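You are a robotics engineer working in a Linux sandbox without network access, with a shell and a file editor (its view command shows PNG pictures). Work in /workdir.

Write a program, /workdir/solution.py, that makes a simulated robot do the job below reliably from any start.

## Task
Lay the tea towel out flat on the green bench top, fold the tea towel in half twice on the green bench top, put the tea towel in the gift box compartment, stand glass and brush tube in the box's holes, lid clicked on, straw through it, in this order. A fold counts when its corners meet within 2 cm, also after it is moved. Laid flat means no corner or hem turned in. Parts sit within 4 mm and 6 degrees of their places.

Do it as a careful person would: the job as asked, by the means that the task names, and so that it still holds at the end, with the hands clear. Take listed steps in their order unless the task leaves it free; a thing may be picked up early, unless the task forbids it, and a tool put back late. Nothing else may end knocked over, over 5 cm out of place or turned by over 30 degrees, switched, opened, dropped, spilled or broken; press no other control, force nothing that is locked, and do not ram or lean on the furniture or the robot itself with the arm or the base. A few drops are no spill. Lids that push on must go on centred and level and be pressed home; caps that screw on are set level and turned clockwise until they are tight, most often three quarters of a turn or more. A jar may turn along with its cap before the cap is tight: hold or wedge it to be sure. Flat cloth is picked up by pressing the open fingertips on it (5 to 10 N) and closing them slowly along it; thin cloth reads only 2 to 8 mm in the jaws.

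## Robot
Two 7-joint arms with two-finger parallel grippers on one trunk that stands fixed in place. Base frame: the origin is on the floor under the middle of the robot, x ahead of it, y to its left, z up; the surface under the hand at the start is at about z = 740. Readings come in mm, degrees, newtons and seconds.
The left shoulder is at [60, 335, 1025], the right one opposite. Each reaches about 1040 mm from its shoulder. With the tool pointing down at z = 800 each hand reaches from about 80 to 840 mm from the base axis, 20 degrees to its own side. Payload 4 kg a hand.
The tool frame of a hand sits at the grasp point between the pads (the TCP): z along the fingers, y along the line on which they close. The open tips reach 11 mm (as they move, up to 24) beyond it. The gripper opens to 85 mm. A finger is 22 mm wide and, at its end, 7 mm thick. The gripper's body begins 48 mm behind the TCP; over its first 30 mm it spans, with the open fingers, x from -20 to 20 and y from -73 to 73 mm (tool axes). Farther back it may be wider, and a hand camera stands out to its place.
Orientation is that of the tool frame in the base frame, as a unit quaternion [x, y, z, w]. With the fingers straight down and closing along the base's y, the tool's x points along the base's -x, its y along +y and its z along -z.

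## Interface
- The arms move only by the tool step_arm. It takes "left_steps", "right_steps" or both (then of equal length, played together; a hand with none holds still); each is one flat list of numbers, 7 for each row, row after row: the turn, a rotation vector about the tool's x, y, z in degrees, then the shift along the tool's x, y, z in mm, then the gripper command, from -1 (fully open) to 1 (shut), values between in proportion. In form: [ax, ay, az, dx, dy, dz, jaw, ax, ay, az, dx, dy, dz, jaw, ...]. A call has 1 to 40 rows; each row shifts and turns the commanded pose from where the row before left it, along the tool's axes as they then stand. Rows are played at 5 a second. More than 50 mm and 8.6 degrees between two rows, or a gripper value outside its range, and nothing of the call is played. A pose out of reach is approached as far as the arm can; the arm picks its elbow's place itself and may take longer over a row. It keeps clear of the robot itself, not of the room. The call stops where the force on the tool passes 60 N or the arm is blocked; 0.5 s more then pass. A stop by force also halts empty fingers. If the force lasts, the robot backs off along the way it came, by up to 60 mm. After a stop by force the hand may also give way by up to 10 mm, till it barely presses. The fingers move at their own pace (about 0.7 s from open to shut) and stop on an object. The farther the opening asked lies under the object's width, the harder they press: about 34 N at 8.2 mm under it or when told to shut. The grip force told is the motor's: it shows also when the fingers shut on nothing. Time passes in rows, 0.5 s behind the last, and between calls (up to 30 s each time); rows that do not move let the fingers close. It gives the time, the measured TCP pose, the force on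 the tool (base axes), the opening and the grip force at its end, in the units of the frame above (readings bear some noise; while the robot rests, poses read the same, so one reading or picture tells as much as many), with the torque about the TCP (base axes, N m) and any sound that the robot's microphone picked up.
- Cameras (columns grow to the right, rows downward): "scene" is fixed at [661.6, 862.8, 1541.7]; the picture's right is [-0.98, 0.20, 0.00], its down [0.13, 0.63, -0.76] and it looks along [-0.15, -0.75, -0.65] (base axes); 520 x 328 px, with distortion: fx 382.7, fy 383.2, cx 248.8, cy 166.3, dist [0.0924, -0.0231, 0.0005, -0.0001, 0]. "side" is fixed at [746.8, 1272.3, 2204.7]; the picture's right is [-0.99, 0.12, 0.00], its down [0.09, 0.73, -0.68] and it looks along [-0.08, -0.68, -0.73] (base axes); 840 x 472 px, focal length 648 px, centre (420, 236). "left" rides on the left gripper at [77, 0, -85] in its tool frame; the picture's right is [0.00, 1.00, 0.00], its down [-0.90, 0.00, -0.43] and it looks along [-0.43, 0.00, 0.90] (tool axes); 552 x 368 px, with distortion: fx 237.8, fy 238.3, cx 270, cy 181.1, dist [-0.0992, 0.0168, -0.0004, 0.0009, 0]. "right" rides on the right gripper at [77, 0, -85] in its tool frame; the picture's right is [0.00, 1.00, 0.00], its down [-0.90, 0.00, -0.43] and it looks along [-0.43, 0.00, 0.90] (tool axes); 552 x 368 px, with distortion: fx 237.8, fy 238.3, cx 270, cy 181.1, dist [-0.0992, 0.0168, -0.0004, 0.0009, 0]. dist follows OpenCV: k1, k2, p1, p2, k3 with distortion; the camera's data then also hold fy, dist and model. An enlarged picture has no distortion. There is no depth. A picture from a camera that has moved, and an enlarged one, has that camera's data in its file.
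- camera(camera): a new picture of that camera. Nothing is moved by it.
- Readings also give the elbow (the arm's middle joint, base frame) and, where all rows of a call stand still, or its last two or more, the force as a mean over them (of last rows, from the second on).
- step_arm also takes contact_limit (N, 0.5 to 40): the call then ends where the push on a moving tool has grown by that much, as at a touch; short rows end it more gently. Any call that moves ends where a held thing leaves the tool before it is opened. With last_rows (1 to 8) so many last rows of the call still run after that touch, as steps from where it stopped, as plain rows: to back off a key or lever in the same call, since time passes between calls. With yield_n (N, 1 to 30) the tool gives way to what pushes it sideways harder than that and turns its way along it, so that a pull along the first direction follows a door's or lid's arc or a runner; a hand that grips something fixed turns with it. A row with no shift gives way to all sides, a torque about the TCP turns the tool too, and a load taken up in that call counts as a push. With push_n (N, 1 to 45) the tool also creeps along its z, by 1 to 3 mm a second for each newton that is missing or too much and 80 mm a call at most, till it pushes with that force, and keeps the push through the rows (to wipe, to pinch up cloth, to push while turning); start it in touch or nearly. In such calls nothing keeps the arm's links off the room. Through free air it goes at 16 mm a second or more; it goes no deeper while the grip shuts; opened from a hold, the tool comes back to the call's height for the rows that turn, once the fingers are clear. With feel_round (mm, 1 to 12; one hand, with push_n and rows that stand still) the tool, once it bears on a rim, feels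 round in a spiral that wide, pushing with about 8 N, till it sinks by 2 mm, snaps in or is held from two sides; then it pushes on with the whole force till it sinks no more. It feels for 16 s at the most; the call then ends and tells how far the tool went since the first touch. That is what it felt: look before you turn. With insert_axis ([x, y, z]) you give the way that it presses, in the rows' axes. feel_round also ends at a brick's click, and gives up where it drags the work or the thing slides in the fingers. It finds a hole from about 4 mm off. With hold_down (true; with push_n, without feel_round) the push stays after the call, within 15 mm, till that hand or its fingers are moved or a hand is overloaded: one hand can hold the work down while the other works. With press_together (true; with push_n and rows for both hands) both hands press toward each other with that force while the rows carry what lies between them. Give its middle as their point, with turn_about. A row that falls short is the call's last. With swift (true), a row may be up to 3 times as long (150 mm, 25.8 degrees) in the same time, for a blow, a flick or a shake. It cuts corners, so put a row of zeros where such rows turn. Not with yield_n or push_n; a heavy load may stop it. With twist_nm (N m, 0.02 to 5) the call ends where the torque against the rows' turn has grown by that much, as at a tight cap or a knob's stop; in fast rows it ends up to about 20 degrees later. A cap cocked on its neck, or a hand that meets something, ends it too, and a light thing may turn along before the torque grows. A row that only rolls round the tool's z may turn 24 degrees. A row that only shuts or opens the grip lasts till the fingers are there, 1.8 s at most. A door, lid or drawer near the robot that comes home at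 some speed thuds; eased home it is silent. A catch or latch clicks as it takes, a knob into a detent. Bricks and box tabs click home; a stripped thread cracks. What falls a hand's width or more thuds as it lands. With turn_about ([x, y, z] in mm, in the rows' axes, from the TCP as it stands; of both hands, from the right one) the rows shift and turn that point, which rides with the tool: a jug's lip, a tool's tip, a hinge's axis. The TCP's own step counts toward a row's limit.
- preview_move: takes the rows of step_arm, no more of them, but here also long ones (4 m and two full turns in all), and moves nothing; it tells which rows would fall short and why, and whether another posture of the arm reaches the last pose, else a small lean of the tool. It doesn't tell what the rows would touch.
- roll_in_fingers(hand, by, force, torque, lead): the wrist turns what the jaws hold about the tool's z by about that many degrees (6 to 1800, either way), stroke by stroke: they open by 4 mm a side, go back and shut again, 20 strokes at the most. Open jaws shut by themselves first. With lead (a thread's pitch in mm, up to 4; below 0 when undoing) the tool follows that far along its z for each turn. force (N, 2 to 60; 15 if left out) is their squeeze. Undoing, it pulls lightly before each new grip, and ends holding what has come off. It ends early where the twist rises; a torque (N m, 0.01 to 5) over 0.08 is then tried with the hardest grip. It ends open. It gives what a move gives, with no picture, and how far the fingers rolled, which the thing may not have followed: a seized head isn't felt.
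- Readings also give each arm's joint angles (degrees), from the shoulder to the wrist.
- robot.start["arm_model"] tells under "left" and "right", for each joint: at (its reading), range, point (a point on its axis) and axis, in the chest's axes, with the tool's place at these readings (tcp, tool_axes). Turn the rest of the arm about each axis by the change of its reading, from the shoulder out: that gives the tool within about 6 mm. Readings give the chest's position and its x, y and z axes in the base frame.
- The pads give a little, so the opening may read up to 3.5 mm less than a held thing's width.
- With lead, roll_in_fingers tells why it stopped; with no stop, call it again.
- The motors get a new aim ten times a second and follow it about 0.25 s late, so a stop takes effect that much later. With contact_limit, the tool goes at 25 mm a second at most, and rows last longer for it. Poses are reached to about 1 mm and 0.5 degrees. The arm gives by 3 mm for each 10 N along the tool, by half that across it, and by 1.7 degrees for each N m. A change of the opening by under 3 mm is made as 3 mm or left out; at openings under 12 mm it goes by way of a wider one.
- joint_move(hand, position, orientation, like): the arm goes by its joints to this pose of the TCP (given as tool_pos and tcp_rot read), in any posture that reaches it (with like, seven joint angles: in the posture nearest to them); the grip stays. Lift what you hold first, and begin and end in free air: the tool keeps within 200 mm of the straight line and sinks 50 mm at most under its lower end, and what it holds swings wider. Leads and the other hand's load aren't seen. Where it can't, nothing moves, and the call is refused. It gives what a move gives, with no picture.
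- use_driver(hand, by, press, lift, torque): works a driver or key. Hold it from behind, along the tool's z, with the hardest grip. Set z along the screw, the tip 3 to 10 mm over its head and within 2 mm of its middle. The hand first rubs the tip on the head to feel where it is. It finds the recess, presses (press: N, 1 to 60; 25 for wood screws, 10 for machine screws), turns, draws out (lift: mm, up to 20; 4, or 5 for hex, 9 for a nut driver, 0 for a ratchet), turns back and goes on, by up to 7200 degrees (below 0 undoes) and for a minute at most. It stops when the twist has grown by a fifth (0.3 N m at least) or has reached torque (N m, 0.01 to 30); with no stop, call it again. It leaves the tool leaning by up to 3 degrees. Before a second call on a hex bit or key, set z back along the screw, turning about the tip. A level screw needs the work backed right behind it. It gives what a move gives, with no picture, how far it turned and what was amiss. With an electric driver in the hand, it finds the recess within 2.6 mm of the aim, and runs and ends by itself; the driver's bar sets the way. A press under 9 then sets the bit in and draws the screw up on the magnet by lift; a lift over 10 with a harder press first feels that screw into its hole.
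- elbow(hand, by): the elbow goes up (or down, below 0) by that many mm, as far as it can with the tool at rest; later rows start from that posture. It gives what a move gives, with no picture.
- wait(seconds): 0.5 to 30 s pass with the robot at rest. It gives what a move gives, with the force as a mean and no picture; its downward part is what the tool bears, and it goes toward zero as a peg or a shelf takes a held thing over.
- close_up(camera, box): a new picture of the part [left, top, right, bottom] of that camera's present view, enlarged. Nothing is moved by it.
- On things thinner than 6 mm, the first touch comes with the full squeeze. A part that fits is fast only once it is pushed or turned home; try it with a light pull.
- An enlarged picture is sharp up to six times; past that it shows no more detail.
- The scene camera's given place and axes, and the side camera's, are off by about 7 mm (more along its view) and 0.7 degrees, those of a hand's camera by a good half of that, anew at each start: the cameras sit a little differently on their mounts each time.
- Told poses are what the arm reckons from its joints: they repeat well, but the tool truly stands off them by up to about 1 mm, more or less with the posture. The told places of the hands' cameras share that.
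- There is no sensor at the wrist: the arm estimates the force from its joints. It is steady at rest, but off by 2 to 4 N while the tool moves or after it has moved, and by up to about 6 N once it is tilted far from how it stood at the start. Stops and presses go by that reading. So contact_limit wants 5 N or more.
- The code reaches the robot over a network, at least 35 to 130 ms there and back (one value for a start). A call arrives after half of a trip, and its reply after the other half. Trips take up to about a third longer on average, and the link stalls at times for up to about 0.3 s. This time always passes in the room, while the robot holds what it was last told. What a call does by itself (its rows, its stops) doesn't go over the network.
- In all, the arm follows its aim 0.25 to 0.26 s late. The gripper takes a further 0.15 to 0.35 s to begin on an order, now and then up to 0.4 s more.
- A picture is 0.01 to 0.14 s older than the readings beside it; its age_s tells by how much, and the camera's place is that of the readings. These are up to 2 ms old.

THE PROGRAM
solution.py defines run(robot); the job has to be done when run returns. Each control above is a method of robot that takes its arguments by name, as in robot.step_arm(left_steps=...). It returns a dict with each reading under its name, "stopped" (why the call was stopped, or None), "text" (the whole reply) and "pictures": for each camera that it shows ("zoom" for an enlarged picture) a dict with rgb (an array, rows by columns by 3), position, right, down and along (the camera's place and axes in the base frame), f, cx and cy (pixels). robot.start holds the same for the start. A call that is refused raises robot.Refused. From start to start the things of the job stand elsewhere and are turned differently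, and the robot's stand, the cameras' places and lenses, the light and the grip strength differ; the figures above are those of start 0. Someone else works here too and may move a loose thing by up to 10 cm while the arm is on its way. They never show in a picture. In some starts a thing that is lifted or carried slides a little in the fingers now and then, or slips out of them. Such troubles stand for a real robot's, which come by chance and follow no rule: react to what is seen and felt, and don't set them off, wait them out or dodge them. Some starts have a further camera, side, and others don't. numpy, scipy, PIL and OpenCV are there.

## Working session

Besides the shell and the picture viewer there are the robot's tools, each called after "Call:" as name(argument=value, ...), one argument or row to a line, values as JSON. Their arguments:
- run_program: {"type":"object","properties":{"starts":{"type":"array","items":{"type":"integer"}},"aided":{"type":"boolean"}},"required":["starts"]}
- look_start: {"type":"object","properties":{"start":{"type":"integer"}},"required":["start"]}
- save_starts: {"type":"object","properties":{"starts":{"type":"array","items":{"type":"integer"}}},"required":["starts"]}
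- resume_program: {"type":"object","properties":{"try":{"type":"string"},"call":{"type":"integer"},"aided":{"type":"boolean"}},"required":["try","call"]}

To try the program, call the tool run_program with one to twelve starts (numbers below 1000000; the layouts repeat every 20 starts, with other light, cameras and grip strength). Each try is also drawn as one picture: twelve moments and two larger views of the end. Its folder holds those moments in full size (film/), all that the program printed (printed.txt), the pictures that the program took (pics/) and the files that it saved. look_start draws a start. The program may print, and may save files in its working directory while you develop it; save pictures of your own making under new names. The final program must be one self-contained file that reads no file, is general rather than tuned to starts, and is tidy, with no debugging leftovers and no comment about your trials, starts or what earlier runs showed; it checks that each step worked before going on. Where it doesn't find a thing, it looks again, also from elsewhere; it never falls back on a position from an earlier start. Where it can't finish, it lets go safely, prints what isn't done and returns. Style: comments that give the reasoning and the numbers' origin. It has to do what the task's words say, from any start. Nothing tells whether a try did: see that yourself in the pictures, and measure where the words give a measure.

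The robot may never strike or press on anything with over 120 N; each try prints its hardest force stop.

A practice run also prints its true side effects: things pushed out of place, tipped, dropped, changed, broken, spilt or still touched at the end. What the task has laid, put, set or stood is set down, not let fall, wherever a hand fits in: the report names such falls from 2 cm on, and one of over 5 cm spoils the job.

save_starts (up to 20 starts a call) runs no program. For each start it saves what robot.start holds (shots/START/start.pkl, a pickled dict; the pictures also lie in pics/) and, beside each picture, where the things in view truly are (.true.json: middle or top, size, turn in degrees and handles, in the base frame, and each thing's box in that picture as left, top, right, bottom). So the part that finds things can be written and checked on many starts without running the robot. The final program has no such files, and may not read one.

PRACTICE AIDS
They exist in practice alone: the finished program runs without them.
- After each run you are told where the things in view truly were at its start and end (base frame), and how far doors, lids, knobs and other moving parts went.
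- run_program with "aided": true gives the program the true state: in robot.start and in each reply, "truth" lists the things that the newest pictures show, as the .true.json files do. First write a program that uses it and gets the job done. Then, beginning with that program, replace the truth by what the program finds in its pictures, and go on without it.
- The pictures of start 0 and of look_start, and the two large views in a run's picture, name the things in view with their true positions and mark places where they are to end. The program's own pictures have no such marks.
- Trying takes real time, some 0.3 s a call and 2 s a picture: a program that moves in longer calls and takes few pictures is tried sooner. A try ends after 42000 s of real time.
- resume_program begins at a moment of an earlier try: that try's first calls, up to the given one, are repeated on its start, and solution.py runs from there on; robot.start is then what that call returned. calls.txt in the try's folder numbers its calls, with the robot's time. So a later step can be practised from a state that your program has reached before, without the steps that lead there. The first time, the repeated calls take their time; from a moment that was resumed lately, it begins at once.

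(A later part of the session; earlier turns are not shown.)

```bash
cd /workdir; cat f/g_steps.py; cat f/t_full.py f/t_exp2.py
```

```text
# ---------------------------------------------------------------- the towel's steps
# The towel is worked on the free part of the bench, to the left of box and tray. The distances in
# the paths follow from its size: it hangs about 500 long from a corner, 270 from a long hem, 122
# from its middle line and 190 from its second crease.

CLAMP_Y = 640  # here the robot's stand leaves room under the bench's edge
FLOOR = BENCH + 4  # of the box
SLANT = heading([LONG, SHORT])  # of the towel's diagonal against its long side


class TowelWork:

    def __init__(self, arms, eyes, box, tray):
        self.arms, self.eyes = arms, eyes
        for place in ((300, 660), (260, 620), (350, 700)):
            arms.move(left=view_aim(place, 1080, 180, 12))
            CFG['tag'] = 'edge'  #DBG
            self.edge = bench_edge(eyes.ahead())
            if self.edge:
                break
        else:
            raise Failed("the bench's edge was not found")
        self.keep_clear_of(box, tray)
        log('edge', self.edge, 'y0', self.y0)  #DBG

    def keep_clear_of(self, box, tray):
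        self.box = box
        self.y0 = max(190, np.vstack([box.corners, tray.corners])[:, 1].max() + 55)  # room for a hand beside them
        self.aside = np.array([self.edge + 150, self.y0 - 280, 1030, -135, 0, 0, 85])  # for the right hand

    def picture(self, centre, height, yaw=180, hand='left', **other):
        """A picture from height over centre. Leaned by 12 degrees, the clear part of the view spans 0.46 times
        the height ahead and back and 0.8 times it to each side. For reach, the hand looks on from further back."""
        for tilt in range(12, 40, 3):
            aim = view_aim(centre + height * np.tan(np.radians(tilt - 12)) * toward(yaw), BENCH + height, yaw, tilt)
            if length(aim[:3] - WRIST_BACK * finger_axis(aim[4:6]) - SHOULDER[hand]) < WRIST_REACH - 15:
                break
        hover(self.arms, {hand: aim, **other})
        return self.eyes.ahead(hand)

    def look(self, centre, height, z=CLOTH_TOP, overhang=0, **view):
        CFG['tag'] = tag = view.pop('tag')  #DBG
        towel = Towel(self.picture(centre, height, **view), centre, self.edge - overhang, self.box, z)
        t = self.eyes.fresh.get('tea towel'); c = towel.true = t and np.array(t['own_corners'])  #DBG
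        log(f'LOOK {NSHOT[0]}', tag, 't', self.arms.state['time_s'], 'real', round(time.time() - T0), towel.seen and ['whole' * towel.whole, round(float(towel.area) / LONG / SHORT, 2), towel.centre.round().tolist(), round(heading(towel.axis)), round(towel.long), round(towel.wide)])  #DBG
        if t: log('     true', c.astype(int).tolist(), 'open', str(t['lies_open']), 'top', t['top_z'], 'sides', [int(length(c[i] - c[(i + 1) % 4])) for i in range(4)], 'diag', int(length(c[0] - c[2])), int(length(c[1] - c[3])))  #DBG
        return towel

    def find(self, near, height=430, **options):
        """The whole towel, seen from about above its middle; looks from higher up and elsewhere if need be."""
        elsewhere = [(near, 540), ((self.edge + 200, 550), 540), ((self.edge + 450, 550), 500), ((self.edge + 300, 100), 540)]
        for place, high in [(near, height)] + elsewhere:
            towel = self.look(place, high, right=self.aside, **options)
            if towel.seen and not towel.whole:
                towel = self.look(towel.centre, high, **options)
            if towel.seen and towel.whole:
                return towel
        raise Failed('the towel was not found')

    # ------------------------------------------------------------ laying it flat

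    def in_reach(self, points):
        """Where the left hand can pinch with its fingers about upright."""
        distance = np.linalg.norm(points - SHOULDER['left'][:2], axis=1)
        return (distance > 260) & (distance < 715) & (points[:, 0] > self.edge + 15)

    def draw_out(self):
        """Lifts the towel that the left hand holds till it hangs free, and drags it down on the bench, away from
        the right hand. Gives the way of the drag."""
        arms = self.arms
        start, end = np.array([self.edge + 130, self.y0 + 10]), np.array([min(self.edge + 490, 725), min(self.y0 + 560, 800)])
        along, here = unit(end - start), arms.tip('left')[:2]
        high = lambda xy: tip_aim('left', xy, 548, 180 + heading(along), lean=30 * unit(xy - SHOULDER['left'][:2]))
        past_the_tray = [high(here), high(np.array([here[0], self.y0 + 60]))] if here[1] < self.y0 else []
        lead(arms, [arms.lifted('left', BENCH + 150), *past_the_tray, high(start + 12 * along)], 45, rest=3)
        lead(arms, tip_aim('left', end, 28, 180 + heading(along)), 38)
        return along

    def loosen(self, xy, level):
        """Undoes folds: a pinch on top takes only the uppermost layer, and the others fall open under it."""
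        take(self.arms, lambda more: {'left': Pinch(xy, xy, 180 + heading(xy - SHOULDER['left'][:2]), 52 + 8 * more, level)})
        self.draw_out()
        set_down(self.arms, 'left')

    def open_up(self, towel, enough):
        """Draws the towel out by a corner. If it comes to lie longer than enough, its tail is the opposite corner,
        and from these two it is laid open with its length along y. Tells whether it came to that."""
        arms = self.arms
        tip, way = towel.tongue(self.in_reach)
        # The corner has to point to the camera's side, which leads in the drag; else the cloth wraps round the fingers.
        middle = 180 + heading(tip - SHOULDER['left'][:2])  # of the wrist's range
        yaw = np.clip(nearest(180 + heading(way), middle), middle - 155, middle + 155)
        take(arms, lambda more: {'left': tip_pinch(tip, way, yaw, more)})
        along = self.draw_out()
        held = arms.tip('left')[:2]
        towel = self.look(held - 450 * along, 330, yaw=heading(along) - 180, hand='right', tag='tail')
        tail = towel.farthest(-along) if towel.seen else held
        log('LONG', round(length(tail - held)), tail)  #DBG
        if length(tail - held) < enough:
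            set_down(arms, 'left')
            return False
        # The right hand leans here and bears only on its fingertips' rear edges, so it takes hold further in.
        way = unit(towel.pointing(tail) + unit(tail - held))
        take(arms, lambda more: {'right': tip_pinch(tail - 7 * way, way, nearest(heading(way), -125, 180), more)})

        # Hung from its diagonal and laid toward the robot, the towel shows its other corners as two peaks.
        line = Line(arms)
        span = min(464, line.span + 12)
        y = min(self.y0 + 20 + span / 2, 790 - span / 2)
        line.go([[KEEP, KEEP, 110, KEEP, KEEP, 0], [self.edge + 430, y, 270, 90, span, 0]], 40, rest=2)
        line.go([[self.edge + 95, y, 16, 90, span, 0]], 32)
        set_down(arms, 'left')
        held = arms.tip('right')[:2]
        towel = self.look((self.edge + 210, y + 30), 430, tag='diag')
        # The peak that shares a long hem with the held corner is the point farthest along that hem's heading.
        ring = [point for point in (towel.outline if towel.seen else []) if 345 < length(point - held) < 435]
        if not ring:
            raise Failed('no third corner was found')
        corner = max(ring, key=lambda point: point @ toward(25))
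        along = unit(held - corner)
        log('THIRD', corner, round(length(held - corner)), towel.true is not None and (towel.true[:, :2] - corner)[np.argmin(np.linalg.norm(towel.true[:, :2] - corner, axis=1))])  #DBG
        take(arms, lambda more: {'left': hem_pinch(corner, along, -left_of(along), 240, more)})
        self.lay(Line(arms), 1, LONG - 63)
        return True

    def lay(self, line, way, span):
        """Lets the towel hang from a long hem and drags it down on the bench, away from the robot (way 1) or toward it."""
        at = lambda x, height: [self.edge + x, self.y0 + LONG / 2, height, 90, span, 0]
        if way > 0:  # over the bench's edge, which turns the lower hem back
            line.go([[KEEP, KEEP, 130, KEEP, KEEP, 0], at(75, 317), at(-30, 307), at(-30, 217)], 38, rest=3)
            line.go([at(65, 202), at(320, 14)], 26)
        else:
            line.go([[KEEP, KEEP, 130, KEEP, KEEP, 0], at(470, 325)], 40, rest=4)
            line.go([at(450, 280), at(95, 14)], 26)
        # The hands go on as they open, so that the pinched hem unrolls ahead.
        line.let_go([(2 * way, 0, 0, 24), (12 * way, 0, 24, 48), (24 * way, 0, 48, 72), (36 * way, 0, 72, 72),
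                     (38 * way, 0, 72, 72), (40 * way, 0, 72, 72), (40 * way, 20, 72, 72), (40 * way, 65, 72, 72)])

    def lay_again(self, right, left, way):
        """Takes the long hem between two corners; way is 1 for the far hem and -1 for the near one."""
        along = unit(left - right)
        take(self.arms, lambda more: {'right': hem_pinch(right, along, way * left_of(along), -90, more),
                                      'left': hem_pinch(left, -along, way * left_of(along), 270, more)})
        line = Line(self.arms)
        self.lay(line, way, line.span - 1)

    def smooth(self, corners):
        """Dragged by the far hem, the towel is unrolled by the bench where it is turned under at the near one."""
        right, left = corners[0] + [-45, 55], corners[3] + [-35, -70]
        yaw = heading(right - SHOULDER['right'][:2]) - 180
        slide(self.arms, {'right': [[*right, yaw], [*(right + 55 * X), yaw]], 'left': [[*left, 180], [*(left + 55 * X), 180]]}, -0.5)

    def lay_flat(self):
        """Gives the flat towel's corners: right far, right near, left near, left far."""
        near, enough, touch_ups = (self.edge + 210, 450), 468, []
        for _ in range(CFG['loops']):
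            towel = self.find(near, tag='state')
            near, share = (self.edge + 200, self.y0 + LONG / 2), towel.area / (LONG * SHORT)
            corners = towel.corners(Y)
            patches = np.array([towel.corner_patch(corner) for corner in corners])
            sides = np.linalg.norm(corners - np.roll(corners, -1, axis=0), axis=1)  # right, near, left, far
            skew = length(corners[0] - corners[2]) - length(corners[1] - corners[3])
            log('STATE', round(share, 2), 'patches', patches.astype(int).tolist(), 'sides', sides.astype(int).tolist(), 'skew', round(skew), touch_ups)  #DBG
            square_on = abs(towel.axis[1]) > 0.85
            near_hem, far_hem = min(patches[1:3]) * (sides[1] > LONG - 30), min(patches[[0, 3]]) * (sides[3] > LONG - 30)
            # A flat corner's patch shows 400 to 570 square mm.
            flat = share > 0.97 and patches.min() > 340 and min(sides[[0, 2]]) > SHORT - 12
            if square_on and share > 0.96 and 'ironed' not in touch_ups:
                iron(self.arms, towel.frame(Y))
                touch_ups.append('ironed')
                continue
            if square_on and flat and abs(skew) < 20:
                return corners
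            if square_on and share > 0.93 and far_hem > 340 and not flat and 'smoothed' not in touch_ups:
                self.smooth(corners)
                touch_ups.append('smoothed')
                continue
            touch_ups = []
            if share < 0.6 and towel.area > 0.88 * towel.long * towel.wide:
                self.loosen(towel.centre, 2)
                near = (self.edge + 350, 620)
            elif share < 0.7 or not square_on or max(sides[[1, 3]]) < LONG - 30:
                if not self.open_up(towel, enough):
                    near, enough = (self.edge + 350, 600), max(enough - 10, 440)
            elif near_hem >= far_hem:
                self.lay_again(corners[1], corners[2], -1)
            else:
                self.lay_again(corners[0], corners[3], 1)
        raise Failed('the towel does not lie flat')

    # ------------------------------------------------------------ folding

    def fold_once(self, corners):
        """Lifts the towel by its middle line, so that its halves hang together, and drags them over the bench's
        edge, which keeps their corners from turning in."""
        right, left = corners[:2].mean(0), corners[2:].mean(0)
        along = unit(left - right)
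        across = heading(corners[0] - corners[1] + corners[3] - corners[2])
        spots = {'right': (right + 22 * along, across - 90), 'left': (left - 22 * along, across + 270)}
        take(self.arms, lambda more: {hand: Pinch(at, at, yaw, 46) for hand, (at, yaw) in spots.items()})
        line = Line(self.arms)
        y, tilt = self.y0 + LONG / 2, CFG['tilt']
        at = lambda x, height, tilt: [self.edge + x, y, height, 90, line.span - 2, -tilt]
        line.go([[KEEP, KEEP, 160, KEEP, line.span - 2, 0], at(20, 160, 0), at(-34, 155, 0)], 36, rest=3)
        line.go([at(-34, 75, 12), at(40, 55, 25), at(120, 35, tilt), at(190, 20, tilt), at(215, 12, tilt)], 20)
        if tilt > 25:
            line.let_go([(0, 0, 0, 26)] + [(0.57 * up, 0.82 * up, 26, 26) for up in (2, 6, 20, 45, 85)])
        else:
            line.let_go([(2, 0, 0, 24), (12, 0, 24, 30), (24, 2, 30, 30), (38, 6, 30, 30), (45, 25, 30, 30), (45, 70, 30, 30)])
        strip = self.find((self.edge + 160, y), 380, tag='fold1')
        k = strip.corners(Y); log('FOLD1', tilt, round(strip.long), round(strip.wide), [round(length(k[i] - k[i - 1])) for i in range(4)], 'patches', [int(strip.corner_patch(q)) for q in k[1:3]], strip.true is not None and sorted(np.round(a - b).tolist() for i, a in enumerate(strip.true) for b in strip.true[:i] if length(a - b) < 150))  #DBG
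        if strip.long > LONG + 30 or strip.wide > SHORT / 2 + 25:
            raise Failed('the first fold is askew')
        return strip

    def at_edge(self, x, z):
        """The folded towel where it lies before the place for taking it, about x ahead."""
        towel = self.look((x, CLAMP_Y), 400, z, overhang=50, yaw=250, right=self.aside, tag='end')
        return towel if towel.seen and towel.whole else self.find((x, CLAMP_Y), z=z, overhang=50, tag='end')

    def strip_to_edge(self, strip):
        """Slides the strip round, its hems to the left, and on till 24 mm of it stand out over the bench's edge.
        Gives the left corner of that end."""
        yaw = nearest(heading(strip.axis), 90, 180) + 90
        slide(self.arms, {'left': [[*strip.centre, yaw], [self.edge + 290, CLAMP_Y - 20, 90]]}, 0.5)
        x, ends = self.edge + 290, [self.edge + 20, self.edge - 24]  # the first pull also straightens it
        for attempt in range(5):
            strip = self.at_edge(x, CLOTH_TOP)
            corners = strip.corners(X)[:2]
            axis = rectangle(strip.outline[strip.outline[:, 0] < corners[:, 0].min() + 230])[1]
            middle, along, end = corners.mean(0), toward(nearest(heading(axis), 0, 90)), ends[min(attempt, 1)]
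            log('  end', corners.round().tolist(), 'along', heading(along))  #DBG
            # An end that droops seems to reach only just beyond the edge.
            if attempt > 1 and end - 8 < middle[0] < self.edge and abs(middle[1] - CLAMP_Y) < 30:
                return corners[1]
            slide(self.arms, {'left': [[*(middle + 55 * along), 180 + heading(along)], [end + 55, CLAMP_Y, 180]]}, 0.5)
            x = end + LONG / 2
        raise Failed("the towel could not be slid to the bench's edge")

    def fold_again(self, strip):
        """A pinch would shift the layers. So one end of the strip is taken where it stands out over the
        bench's edge, and laid over on the other end."""
        arms, edge = self.arms, self.edge
        beside = 62  # from the hems to the fingers; nearer to them, the corners flop over
        at = np.array([edge - 6, self.strip_to_edge(strip)[1] - beside])
        clamp(arms, at)
        held = lambda xy, height, tilt: tip_aim('left', xy, height, 270, lean=tilt * X)
        arc = lambda keys: [held(at + ahead * X, height, tilt) for ahead, height, tilt in between(keys, 3)]
        # First back, which draws the other end within reach of a hand that points toward the robot.
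        lead(arms, arc([(0, 8, 57), (-64, 60, 55), (-142, 100, 50), (-85, 170, 20), (-10, 165, 0), (95, 110, -12)]), 30, rest=2)
        CFG['tag'] = 'far'  #DBG
        rest = Towel(self.eyes.close(at + 215 * X, BENCH + 7, 125), at + 215 * X, at[0] + 175, z=BENCH + 7)
        if not rest.seen:
            raise Failed("the strip's other end was not found")
        corner = rest.farthest(X + Y)
        end = rest.outline[abs(rest.outline[:, 1] - corner[1] + 35) < 25, 0].max()
        goal = np.array([end - 26, corner[1] - beside])  # the flap in the jaws lands 26 mm beyond them
        log('  far', corner, end, 'goal', goal, np.array(self.eyes.fresh.get('tea towel', {}).get('own_corners', 0)).astype(int).tolist())  #DBG
        # The flap has to fall forward, so the hand leans as far as its wrist can follow while it draws out.
        wrist = lambda tilt: length([*(goal + 26 * X), BENCH + 20] - (WRIST_BACK + 24) * finger_axis(-tilt * X) - SHOULDER['left'])
        tilt = next((tilt for tilt in range(46, 25, -1) if wrist(tilt) < 712), 25)
        lead(arms, arc([(95, 110, -12), (150, 50, -tilt)]), 30)
        lead(arms, held(goal, 10, -tilt), 14)
        CFG['tag'] = 'f2over'; self.eyes.close(arms.tip('left')[:2], 750, 130); log('     over', tilt, arms.tip('left'), np.array(self.eyes.fresh.get('tea towel', {}).get('own_corners', 0)).astype(int).tolist(), [int(q) for q in arms.state['left_joint angles']])  #DBG
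        unclamp(arms)
        stack = self.find(corner - [105, 70], 330, z=BENCH + 10, tag='fold2')
        self.report('FOLD2 %d %d patch %d' % (stack.long, stack.wide, stack.corner_patch(stack.corners(X)[2])), stack.true)  #DBG
        CFG['tag'] = 'f2corner'; self.eyes.close(stack.corners(X)[2], 748, 70)  #DBG
        if stack.long > LONG / 2 + 25 or stack.wide > SHORT / 2 + 25:
            raise Failed('the second fold is askew')
        return stack

    def peek(self, tag):  #DBG
        CFG['tag'] = tag; self.eyes.close(self.arms.tip('left')[:2], self.arms.tip('left')[2], 110); t = self.eyes.fresh.get('tea towel')  #DBG
        self.report(tag.upper() + ' w %.1f' % self.arms.opening('left'), t and np.array(t['own_corners']))  #DBG

    def report(self, tag, c):  #DBG
        log(tag, c is not None and ['max', round(max(length(a - b) for a in c for b in c)), 'xy', round(max(length((a - b)[:2]) for a in c for b in c)), (c - [*c[:, :2].mean(0), 740]).round().astype(int).tolist()])  #DBG

    # ------------------------------------------------------------ into the box

    def corners_to_edge(self, stack):
        """Slides the stack round till its four corners stand out over the bench's edge by 34 mm, its diagonal
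        square to that. Gives their place, and the stack's middle as it lies from there along and across the stack."""
        turn = 180 - SLANT - nearest(heading(stack.axis), 0, 180)
        slide(self.arms, {'left': [[*stack.centre, 190 - turn / 2], [self.edge + 155, CLAMP_Y, 190 + turn / 2]]}, CFG['low'])
        for attempt in range(4):
            stack = self.at_edge(self.edge + (100 if attempt else 155), BENCH + 8)
            along = toward(nearest(heading(stack.axis), -SLANT, 180))
            corner = stack.corners(along)[0]
            self.report('STACK %s %d %d %d' % (corner.round(), heading(along), stack.long, stack.wide), stack.true)  #DBG
            if attempt and -42 < corner[0] - self.edge < -12 and abs(corner[1] - CLAMP_Y) < 30:
                return corner
            offset = 85 * along + 70 * left_of(along)
            goal = [self.edge - 34, CLAMP_Y] + turned(offset, -SLANT - heading(along))
            slide(self.arms, {'left': [[*(corner + offset), 180 + heading(along)], [*goal, 180 - SLANT]]}, CFG['low'])
        raise Failed("the towel could not be slid to the bench's edge")

    def put_in_box(self, stack):
        """Takes the stack by its four corners, which keeps them together, and drags it down into the compartment."""
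        arms = self.arms
        at = np.array([self.edge - 6, self.corners_to_edge(stack)[1]])
        hangs = np.hypot(LONG, SHORT) / 2 - 28
        clamp(arms, at)
        self.peek('clamped')  #DBG
        rise = [(0, 8, 57), (-4, 120, 35), (66, hangs + 90, 10)]
        lead(arms, [tip_aim('left', at + ahead * X, height, 270, lean=tilt * X) for ahead, height, tilt in between(rise, 3)], 40)
        self.keep_clear_of(*survey(arms, self.eyes, 'right'))
        arms.move(right=PARKED)
        # The stack can go in two ways round and either side up: the best has the fingers point away from the shoulder.
        middle, outward = self.box.compartment, heading(self.box.compartment - SHOULDER['left'][:2])
        along, side = min(((nearest(heading(self.box.axis) + sign * 90, outward), side) for sign in (1, -1) for side in (1, -1)),
                          key=lambda choice: abs(choice[0] + choice[1] * SLANT - outward))
        way, yaw = toward(along + side * SLANT), along + side * (SLANT + 90) + 180
        end = middle + 22 * toward(along) - (hangs - 28) / 2 * way  # off the middle, to leave the hand some room
        log('  carry', 'way', heading(way), 'side', side, 'yaw', yaw, 'end', end)  #DBG
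        over = lambda ahead, height, tilt: tip_aim('left', end + ahead * way, height, yaw, lean=tilt * way)
        beside_box = tip_aim('left', np.array([end[0], self.y0 + 100]), hangs + 110, (270 + yaw) / 2)
        lead(arms, [beside_box, over(100, hangs + 110, 10), over(hangs + 45, hangs + 85, 10), over(hangs + 45, hangs + 10, 10)], 40, rest=3)
        self.peek('hang')  #DBG
        keys = [(hangs + 45, hangs + 10, 10), (hangs - 20, hangs + 5, 10), (hangs * 0.55, hangs * 0.55, 22), (25, 38, 33), (0, 18, 33)]
        lead(arms, [over(*key) for key in between(keys, 3)], 22)
        self.peek('laid'); log('  laid', [int(q) for q in arms.state['left_joint angles']], arms.force('left'))  #DBG
        unclamp(arms)
        stripes = self.stripes_in_box()
        c = np.array(self.eyes.fresh['tea towel']['own_corners']) if 'tea towel' in self.eyes.fresh else None; self.report('BOX', c)  #DBG
        if c is not None: log('     in frame', [np.round(turned(k[:2] - c[:, :2].mean(0), -heading(way))).astype(int).tolist() for k in c], 'corner', np.round(turned(c[:, :2].mean(0) - middle, -along)), 'centre', np.round(turned(self.eyes.fresh['tea towel']['centre'][:2] - middle, -along)), 'top', self.eyes.fresh['tea towel']['top_z'], len(stripes) and np.round(rectangle(stripes)[2:]))  #DBG
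        CFG['tag'] = 'boxcorner'; self.eyes.close(end - 20 * way, 752, 70)  #DBG
        if not len(stripes):
            raise Failed('the towel is not in the box')

    def stripes_in_box(self):
        """The points in and close round the compartment that show the towel's red stripes, if there are any to speak of."""
        grid = square(self.box.compartment, 200, 1.)
        CFG['tag'] = 'box'  #DBG
        yaw = 180 + heading(self.box.compartment - SHOULDER['left'][:2])
        red = is_red(self.picture(self.box.compartment, 400, yaw).colour(grid, FLOOR + 8))
        offsets = grid - self.box.compartment
        red &= (abs(offsets @ self.box.axis) < 125) & (abs(offsets @ left_of(self.box.axis)) < 165)
        return grid[red & (red.sum() > 300)]

    # ------------------------------------------------------------ starting afresh

    def lay_down(self):
        """Lays the towel on the free bench if a hand still holds it, and brings both hands up."""
        arms = self.arms
        holder = next((hand for hand in HANDS if holds(arms, hand)), None)
        rests = {'left': np.array([self.edge + 200, 780, 1050, 180, 0, 0, 85]), 'right': np.array(PARKED, float)}
        for hand in HANDS:
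            if hand != holder:
                arms.move(may_stop=True, **{hand: arms.shifted(hand, opening=max(34, arms.aim[hand][6]))})
                hover(arms, {hand: rests[hand]})
        if holder:
            at = lambda x, y, height: tip_aim(holder, np.array([self.edge + x, self.y0 + y]), height, 225 if holder == 'left' else -135)
            arms.move(may_stop=True, speed=38, **{holder: [arms.lifted(holder, arms.aim[holder][2] + 80), at(170, 110, 480), at(300, 210, 30)]})
            set_down(arms, holder)
            hover(arms, {holder: rests[holder]})

    def take_out_of_box(self):
        self.keep_clear_of(*survey(self.arms, self.eyes))
        stripes = self.stripes_in_box()
        if len(stripes):
            offset = turned(rectangle(stripes)[0] - self.box.compartment, -heading(self.box.axis))
            self.loosen(self.box.compartment + turned(offset.clip([-40, -65], [40, 65]), heading(self.box.axis)), 7)


def pack_towel(arms, eyes, box, tray):
    """Whatever step fails, the towel is put down and begun anew."""
    work = TowelWork(arms, eyes, box, tray)
    for attempt in range(CFG['tries']):
        try:
            if attempt:
                work.take_out_of_box()
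            return work.put_in_box(work.fold_again(work.fold_once(work.lay_flat())))
        except Failed as error:
            log('FAILED', error, [l.strip() for l in traceback.format_exc().split('\n') if ', in ' in l][1:])  #DBG
            trouble = error
            work.lay_down()
    raise trouble


def prepare(arms, eyes):
    """Finds box and tray and learns both cameras' mounts, once more if something was moved meanwhile."""
    box, tray = survey(arms, eyes)
    for hand in HANDS:
        for attempt in range(3):
            if attempt:
                box, tray = survey(arms, eyes)
            if hand == 'right':
                arms.move(left=[420, 450, 1080, 180, 0, 0, 85])
            if eyes.calibrate(hand, tray.centre):
                break
    arms.move(right=PARKED)
    return box, tray


def run(robot):
    try:
        arms = Arms(robot); eyes = Eyes(arms)
        box, tray = prepare(arms, eyes)
        k = int(abs(box.compartment[0] * 7 + tray.centre[1] * 3))
        CFG.update(tries=3, flap=26, force=k % 6 == 0); log(CFG)
        pack_towel(arms, eyes, box, tray)
        log('TOWEL DONE', arms.state['time_s'], 'real', round(time.time() - T0))
        stand_parts(arms, eyes)
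        log('DONE', arms.state['time_s'], 'real', round(time.time() - T0))
    except Exception: log('LOST', traceback.format_exc())
def prepare(arms, eyes):
    box, tray = survey(arms, eyes)
    for hand in HANDS:
        if hand == 'right':
            arms.move(left=[420, 450, 1080, 180, 0, 0, 85])
        eyes.calibrate(hand, tray.centre)
    arms.move(right=PARKED)
    return box, tray


def run(robot):
    try:
        arms = Arms(robot); eyes = Eyes(arms)
        box, tray = prepare(arms, eyes)
        k = int(abs(box.compartment[0] * 7 + tray.centre[1] * 3))
        work = TowelWork(arms, eyes, box, tray)
        for cycle in range(2):
            CFG.update(loops=9, tilt=(35, 15)[(k + cycle) % 2], low=1.5); log('CYCLE', cycle, CFG)
            try:
                if cycle: work.take_out_of_box()
                work.put_in_box(work.fold_again(work.fold_once(work.lay_flat())))
            except Failed as error:
                log('FAILED', error, [l.strip().split(', in ')[1] for l in traceback.format_exc().split('\n') if ', in ' in l][1:])
                work.lay_down()
            log('END', arms.state['time_s'], 'real', round(time.time() - T0))
            if time.time() - T0 > 3600: break
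    except Exception: log('LOST', traceback.format_exc())
```

```bash
cd /workdir; cat f/h_rigid.py; ls dev; ls runs | tail -30
```

```text
# ---------------------------------------------------------------- glass, tube, lid and straw
# The left hand takes every part leaned by CAMERA_TILT. That adds 130 mm to its reach, and its camera
# looks straight down on the part in the jaws and on the place ahead. In the tray the fingers point
# from the lid's end to the tube's, which keeps the hand's body off the tall straw. The parts are
# round, so the hand may turn about the vertical on the way.

# top: the feature on its top; tall and wide: its size; home: its usual place along the tray. The
# jaws come with the opening gap and take it depth below its top, ahead mm beyond the TCP. Its foot
# is carried at the height travels, enters the feature place and comes to rest at the height rests.
Part = namedtuple('Part', 'top tall wide home gap depth ahead travels place rests')
GLASS_STANDING = GLASS._replace(z=FLOOR + 112)
LID_ON = LID._replace(z=GLASS_STANDING.z + 9)
GLASS_PART = Part(GLASS, 112, 56, -18, 80, 30, 0, 820, BIG_HOLE, FLOOR)  # taken under its shoulder
TUBE_PART = Part(TUBE, 112, 21, 108, 42, 16, 0, 915, SMALL_HOLE, FLOOR)  # travels over the straw
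LID_PART = Part(LID, 17, 55, -100, 68, 6, 15.5, 885, GLASS_STANDING, GLASS_STANDING.z - 8)  # by the pads' ends
STRAW_PART = Part(STRAW, 155, 8, 52, 30, 7, 0, 893, LID_ON, FLOOR + 5)  # little of it stands out of the lid


def leaned(point, way, opening=KEEP):
    return np.array([*point, 180 + heading(way), *(CAMERA_TILT * way), opening])


def way_at(xy):
    """The way for the fingers to point at a place in the box: to the right as in the tray, which keeps the
    wrist from folding over the shoulder, and only as far outward as the reach at the straw's height asks."""
    outward = heading(xy - SHOULDER['left'][:2])
    for angle in np.linspace(min(outward, -80), outward, 20):
        if length([*xy, 1045] - WRIST_BACK * finger_axis(CAMERA_TILT * toward(angle)) - SHOULDER['left']) < 660:
            break
    return toward(angle)


def look_down(arms, eyes, thing, near, way):
    """Looks at a feature from close above; if it is not there, searches as far round as it may have been moved."""
    low = max(thing.z + 165, 1030)
    for height, reach in ((low, 45), (1130, 150), (low, 45), (1200, 220), (low, 45)):
        aim = view_aim(near - 12 * way, height, 180 + heading(way), opening=KEEP)
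        arms.move(left=[arms.shifted('left', dz=max(0, 940 - arms.aim['left'][2])), np.r_[aim[:2], max(aim[2], 940), aim[3:]], aim])
        CFG['tag'] = 'down'  #DBG
        sight = find_round(eyes.close(near, thing.z, reach + thing.radius), thing, near, reach)
        if sight and height == low:
            return sight
        near = sight.xy if sight else near
    raise Failed(thing.name + ' was not found')


def pick(arms, eyes, part, near, way):
    """Takes a part with the fingers pointing along way and lifts it straight out. Gives the aim it was taken at."""
    for _ in range(4):
        near = look_down(arms, eyes, part.top, near, way).xy
        grip = leaned([*near, part.top.z - part.depth] - part.ahead * finger_axis(CAMERA_TILT * way), way, part.gap)
        over = grip + [0, 0, part.depth + 32, 0, 0, 0, 0]
        arms.move(left=over, speed=30)
        CFG['tag'] = 'over'  #DBG
        sight = find_round(eyes.close(near, part.top.z, 20 + part.top.radius), part.top, near, 4, share=0.45)
        log('pick', part.top.name, near, sight and np.r_[sight.xy - near, sight.z], [t['centre'][:2] for n, t in eyes.fresh.items() if n.split()[-1] == part.top.name.split()[-1]])  #DBG
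        if not sight or length(sight.xy - near) > 3:
            continue  # moved since the look
        if not arms.move(left=grip, speed=8, contact_limit=10, may_stop=True):
            arms.move(left=arms.shifted('left', opening=0), rest=2)
            log('  grip', arms.opening('left'), arms.state['left_grasp_force'], arms.force('left'), [int(q) for q in arms.state['left_joint angles']])  #DBG
            if abs(arms.opening('left') - part.wide + 1) < 3.5:
                lift = part.travels - (part.top.z - part.tall)
                arms.move(left=[arms.shifted('left', dz=30), arms.shifted('left', dz=lift)], speed=[12, 35])
                return grip
        arms.move(left=[arms.shifted('left', opening=part.gap), over], speed=20)
    raise Failed(part.top.name + ' could not be gripped')


def foot_in_hand(arms, eyes, part):
    """Where the middle of the held part's foot is, from the TCP."""
    if arms.opening('left') < part.wide - 6:
        raise Failed(part.top.name + ' slipped out of the fingers')
    tcp = arms.position('left')
    top = tcp + part.ahead * finger_axis(arms.aim['left'][4:6]) + [0, 0, part.depth]
    CFG['tag'] = 'hand'  #DBG
    if part is STRAW_PART: eyes.close(top[:2], top[2], 40); log('  straw', [(np.array(t['centre']) - top + [0, 0, part.tall / 2], t['tilt']) for n, t in eyes.fresh.items() if n.split()[-1] == 'straw'])  #DBG
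    if part is not STRAW_PART:  # its dark bore does not show between the dark fingers
        picture = eyes.close(top[:2], top[2], 22 + part.top.radius)
        for z in top[2] - np.array([0, 5, 10, 16]):
            sight = find_round(picture, part.top, top[:2], 12, z, share=0.4)
            if sight:
                true_z = z if part is TUBE_PART else sight.z  # the cap is too small to tell its distance
                seen = np.array([*picture.place(picture.pixel(sight.xy, z), true_z), true_z])
                log('  in hand', seen - top, 'w', arms.opening('left'), [(np.round(np.array(t['centre']) - top + [0, 0, part.tall / 2], 1).tolist(), t['tilt']) for n, t in eyes.fresh.items() if n.split()[-1] == part.top.name.split()[-1]])  #DBG
                # This look is good to 3 mm and the grip to 1 mm: so it counts only if the part has slid.
                top = seen if length(seen - top) > 4 else top
                break
        else: log('  in hand: not seen')  #DBG
    return top - [0, 0, part.tall] - tcp


def lower(arms, z, foot):
    """Lowers the held part until it touches or its foot is at height z; gives the foot's height."""
    arms.move(left=arms.shifted('left', dz=z - foot[2] - arms.aim['left'][2]), speed=5, contact_limit=8, may_stop=True)
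    log('  lowered', arms.position('left') + foot, 'to', z, arms.force('left'))  #DBG
    return arms.position('left')[2] + foot[2]


def set_in(arms, eyes, part, near):
    """Carries the held part to its place and lowers it in until it rests. Gives the place, or None if the
    part does not go in; it is then still held, at its travelling height."""
    place = part.place
    for attempt in range(3):
        way = way_at(near)
        height = part.travels + part.tall - part.depth
        for search in (25, 150):
            # From this far back the held part does not hide the place.
            arms.move(left=leaned([*(near - (42 + place.radius) * way), height], way), speed=35)
            CFG['tag'] = 'place'  #DBG
            sight = find_round(eyes.close(near, place.z, search + place.radius), place, near, search)
            if sight:
                break
            height += 50
        if not sight:
            return None
        log('set', part.top.name, sight.xy, 'moved', sight.xy - near, 'z', sight.z, [int(q) for q in arms.state['left_joint angles']])  #DBG
        moved, near = length(sight.xy - near), sight.xy
        if moved > 25:
            continue  # look at it squarely first
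        foot = foot_in_hand(arms, eyes, part)
        at = lambda z: leaned([*near, z] - foot, way)
        arms.move(left=[at(part.travels), at(place.z + 20)], speed=30)
        foot = foot_in_hand(arms, eyes, part)
        arms.move(left=at(place.z + 16), speed=10)
        entered = (place.z + part.rests) / 2
        if lower(arms, part.rests - 4, foot) > entered:
            down = arms.rotation('left').inv().apply([0, 0, -1]).tolist()
            arms.move(left=arms.shifted('left'), rest=2, push_n=10, feel_round=4 + 3 * attempt, insert_axis=down, may_stop=True)
            log('  felt', arms.position('left') + foot - [*near, 0], arms.force('left'))  #DBG
            if lower(arms, part.rests - 4, foot) > entered:
                arms.move(left=arms.shifted('left', dz=part.travels - place.z), speed=20)
                continue
        arms.move(left=[arms.shifted('left', opening=part.gap), arms.shifted('left', dz=part.depth + 45)], speed=15)
        return near
    return None


def stand(arms, eyes, part, tray, near):
    """Takes a part from the tray to its place, checks it there and gives where it stands."""
    grip = pick(arms, eyes, part, tray.centre + part.home * tray.axis, tray.axis)
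    lifted = arms.aim['left'].copy()
    place = set_in(arms, eyes, part, near)
    if place is None:
        arms.move(left=[lifted, np.r_[grip[:2], grip[2] + 40, lifted[3:]]], speed=30)
        arms.move(left=np.r_[grip[:6], 0], speed=5, contact_limit=8, may_stop=True)
        arms.move(left=[arms.shifted('left', opening=part.gap), arms.shifted('left', dz=120)], speed=20)
        raise Failed(part.top.name + ' did not go into its place and was put back')
    top = part.top._replace(z=part.rests + part.tall)
    if part is STRAW_PART:
        # Seen from aside, the straw's grey top stands against the orange lid, clear of the bore.
        arms.move(left=view_aim(place - 50 * way_at(place), top.z + 175, 180 + heading(way_at(place))))
        CFG['tag'] = 'straw'  #DBG
        orange = is_orange(eyes.close(place, top.z, 40).colour(square(place, 2, 0.5), top.z)).mean()
        log('CHECK straw', orange, [(t['centre'], t['tilt']) for n, t in eyes.fresh.items() if n.split()[-1] == 'straw'])  #DBG
        if orange > 0.7:
            raise Failed('the straw does not stand in the lid')
        return place
    sight = look_down(arms, eyes, top, place, way_at(place))
    log('CHECK', part.top.name, sight.xy - place, sight.z, [(t['centre'], t['tilt']) for n, t in eyes.fresh.items() if n.split()[-1] == part.top.name.split()[-1]])  #DBG
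    if part is not TUBE_PART and sight.z > top.z + 8:
        raise Failed(top.name + ' stands too high')
    return sight.xy


def snapped(arms):
    return 'snap' in arms.heard or 'click' in arms.heard


def press_lid(arms, eyes, xy):
    """Presses the lid with both fingertips, one on each side of its bore, until it clicks."""
    way = unit(xy - SHOULDER['left'][:2])
    lean = lean_to_reach('left', np.array([*xy, LID_ON.z + 50]), reach=650)
    # If the hand leans, the tips' lowest edges go on the lid's diameter, so that it is pressed level.
    sine = np.sin(np.radians(length(lean)))
    edge = tip_length(26) * finger_axis(lean) - (10 * np.array([*way, sine]) if sine > 0.02 else 0)
    at = lambda z: [*([*xy, z] - edge), 180 + heading(way), *lean, 26]
    arms.move(left=[at(LID_ON.z + 45), at(LID_ON.z + 14)], speed=25)
    arms.move(left=at(LID_ON.z - 5), speed=3, contact_limit=6, may_stop=True)
    log('  touch', arms.position('left') + edge - [*xy, 0], arms.force('left'), lean)  #DBG
    down = arms.rotation('left').inv().apply([0, 0, -1]).tolist()
    for force in (15, 25, 35, 45):
        if not snapped(arms):
            arms.move(left=arms.shifted('left'), rest=8, push_n=force, insert_axis=down, may_stop=True)
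            log('  press', force, arms.position('left') + edge - [*xy, 0], arms.force('left'))  #DBG
    arms.move(left=at(LID_ON.z + 50), speed=20)
    s = look_down(arms, eyes, LID_ON, xy, way_at(xy)); log('CHECK lid', s.xy - xy, s.z, eyes.fresh.get('dark gift lid', {}).get('foot_top_z'))  #DBG


def stand_parts(arms, eyes):
    box, tray = survey(arms, eyes)
    glass = stand(arms, eyes, GLASS_PART, tray, box.big)
    stand(arms, eyes, TUBE_PART, tray, box.small)
    arms.heard = ''
    glass = stand(arms, eyes, LID_PART, tray, glass)
    for _ in range(2):
        if not snapped(arms):
            press_lid(arms, eyes, glass)
    log('LID', snapped(arms))  #DBG
    stand(arms, eyes, STRAW_PART, tray, glass)


base.py
clamp.py
cloth.py
colstat.py
dry10.py
dry11.py
dry5.py
dry6.py
dry8.py
dry9.py
dryc.py
exp10a.py
exp11a.py
exp2.py
exp3.py
exp4.py
exp5.py
exp6.py
exp7.py
exp8.py
exp9a.py
fake.py
geo.py
holes.py
kin.py
lp.py
mont.py
rect.py
second.py
showl.py
showz.py
sum4.sh
survey.py
tfind.py
ttowel.py
var.sh
023_start10
023_start11
023_start13
023_start15
023_start2
023_start3
023_start4
023_start6
023_start8
023_start9
024_start0
024_start11
024_start15
024_start2
024_start4
024_start6
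025_start0
026_start1
027_start0
027_start1
027_start11
027_start12
027_start14
027_start16
027_start2
027_start3
027_start4
027_start5
027_start7
027_start9
```

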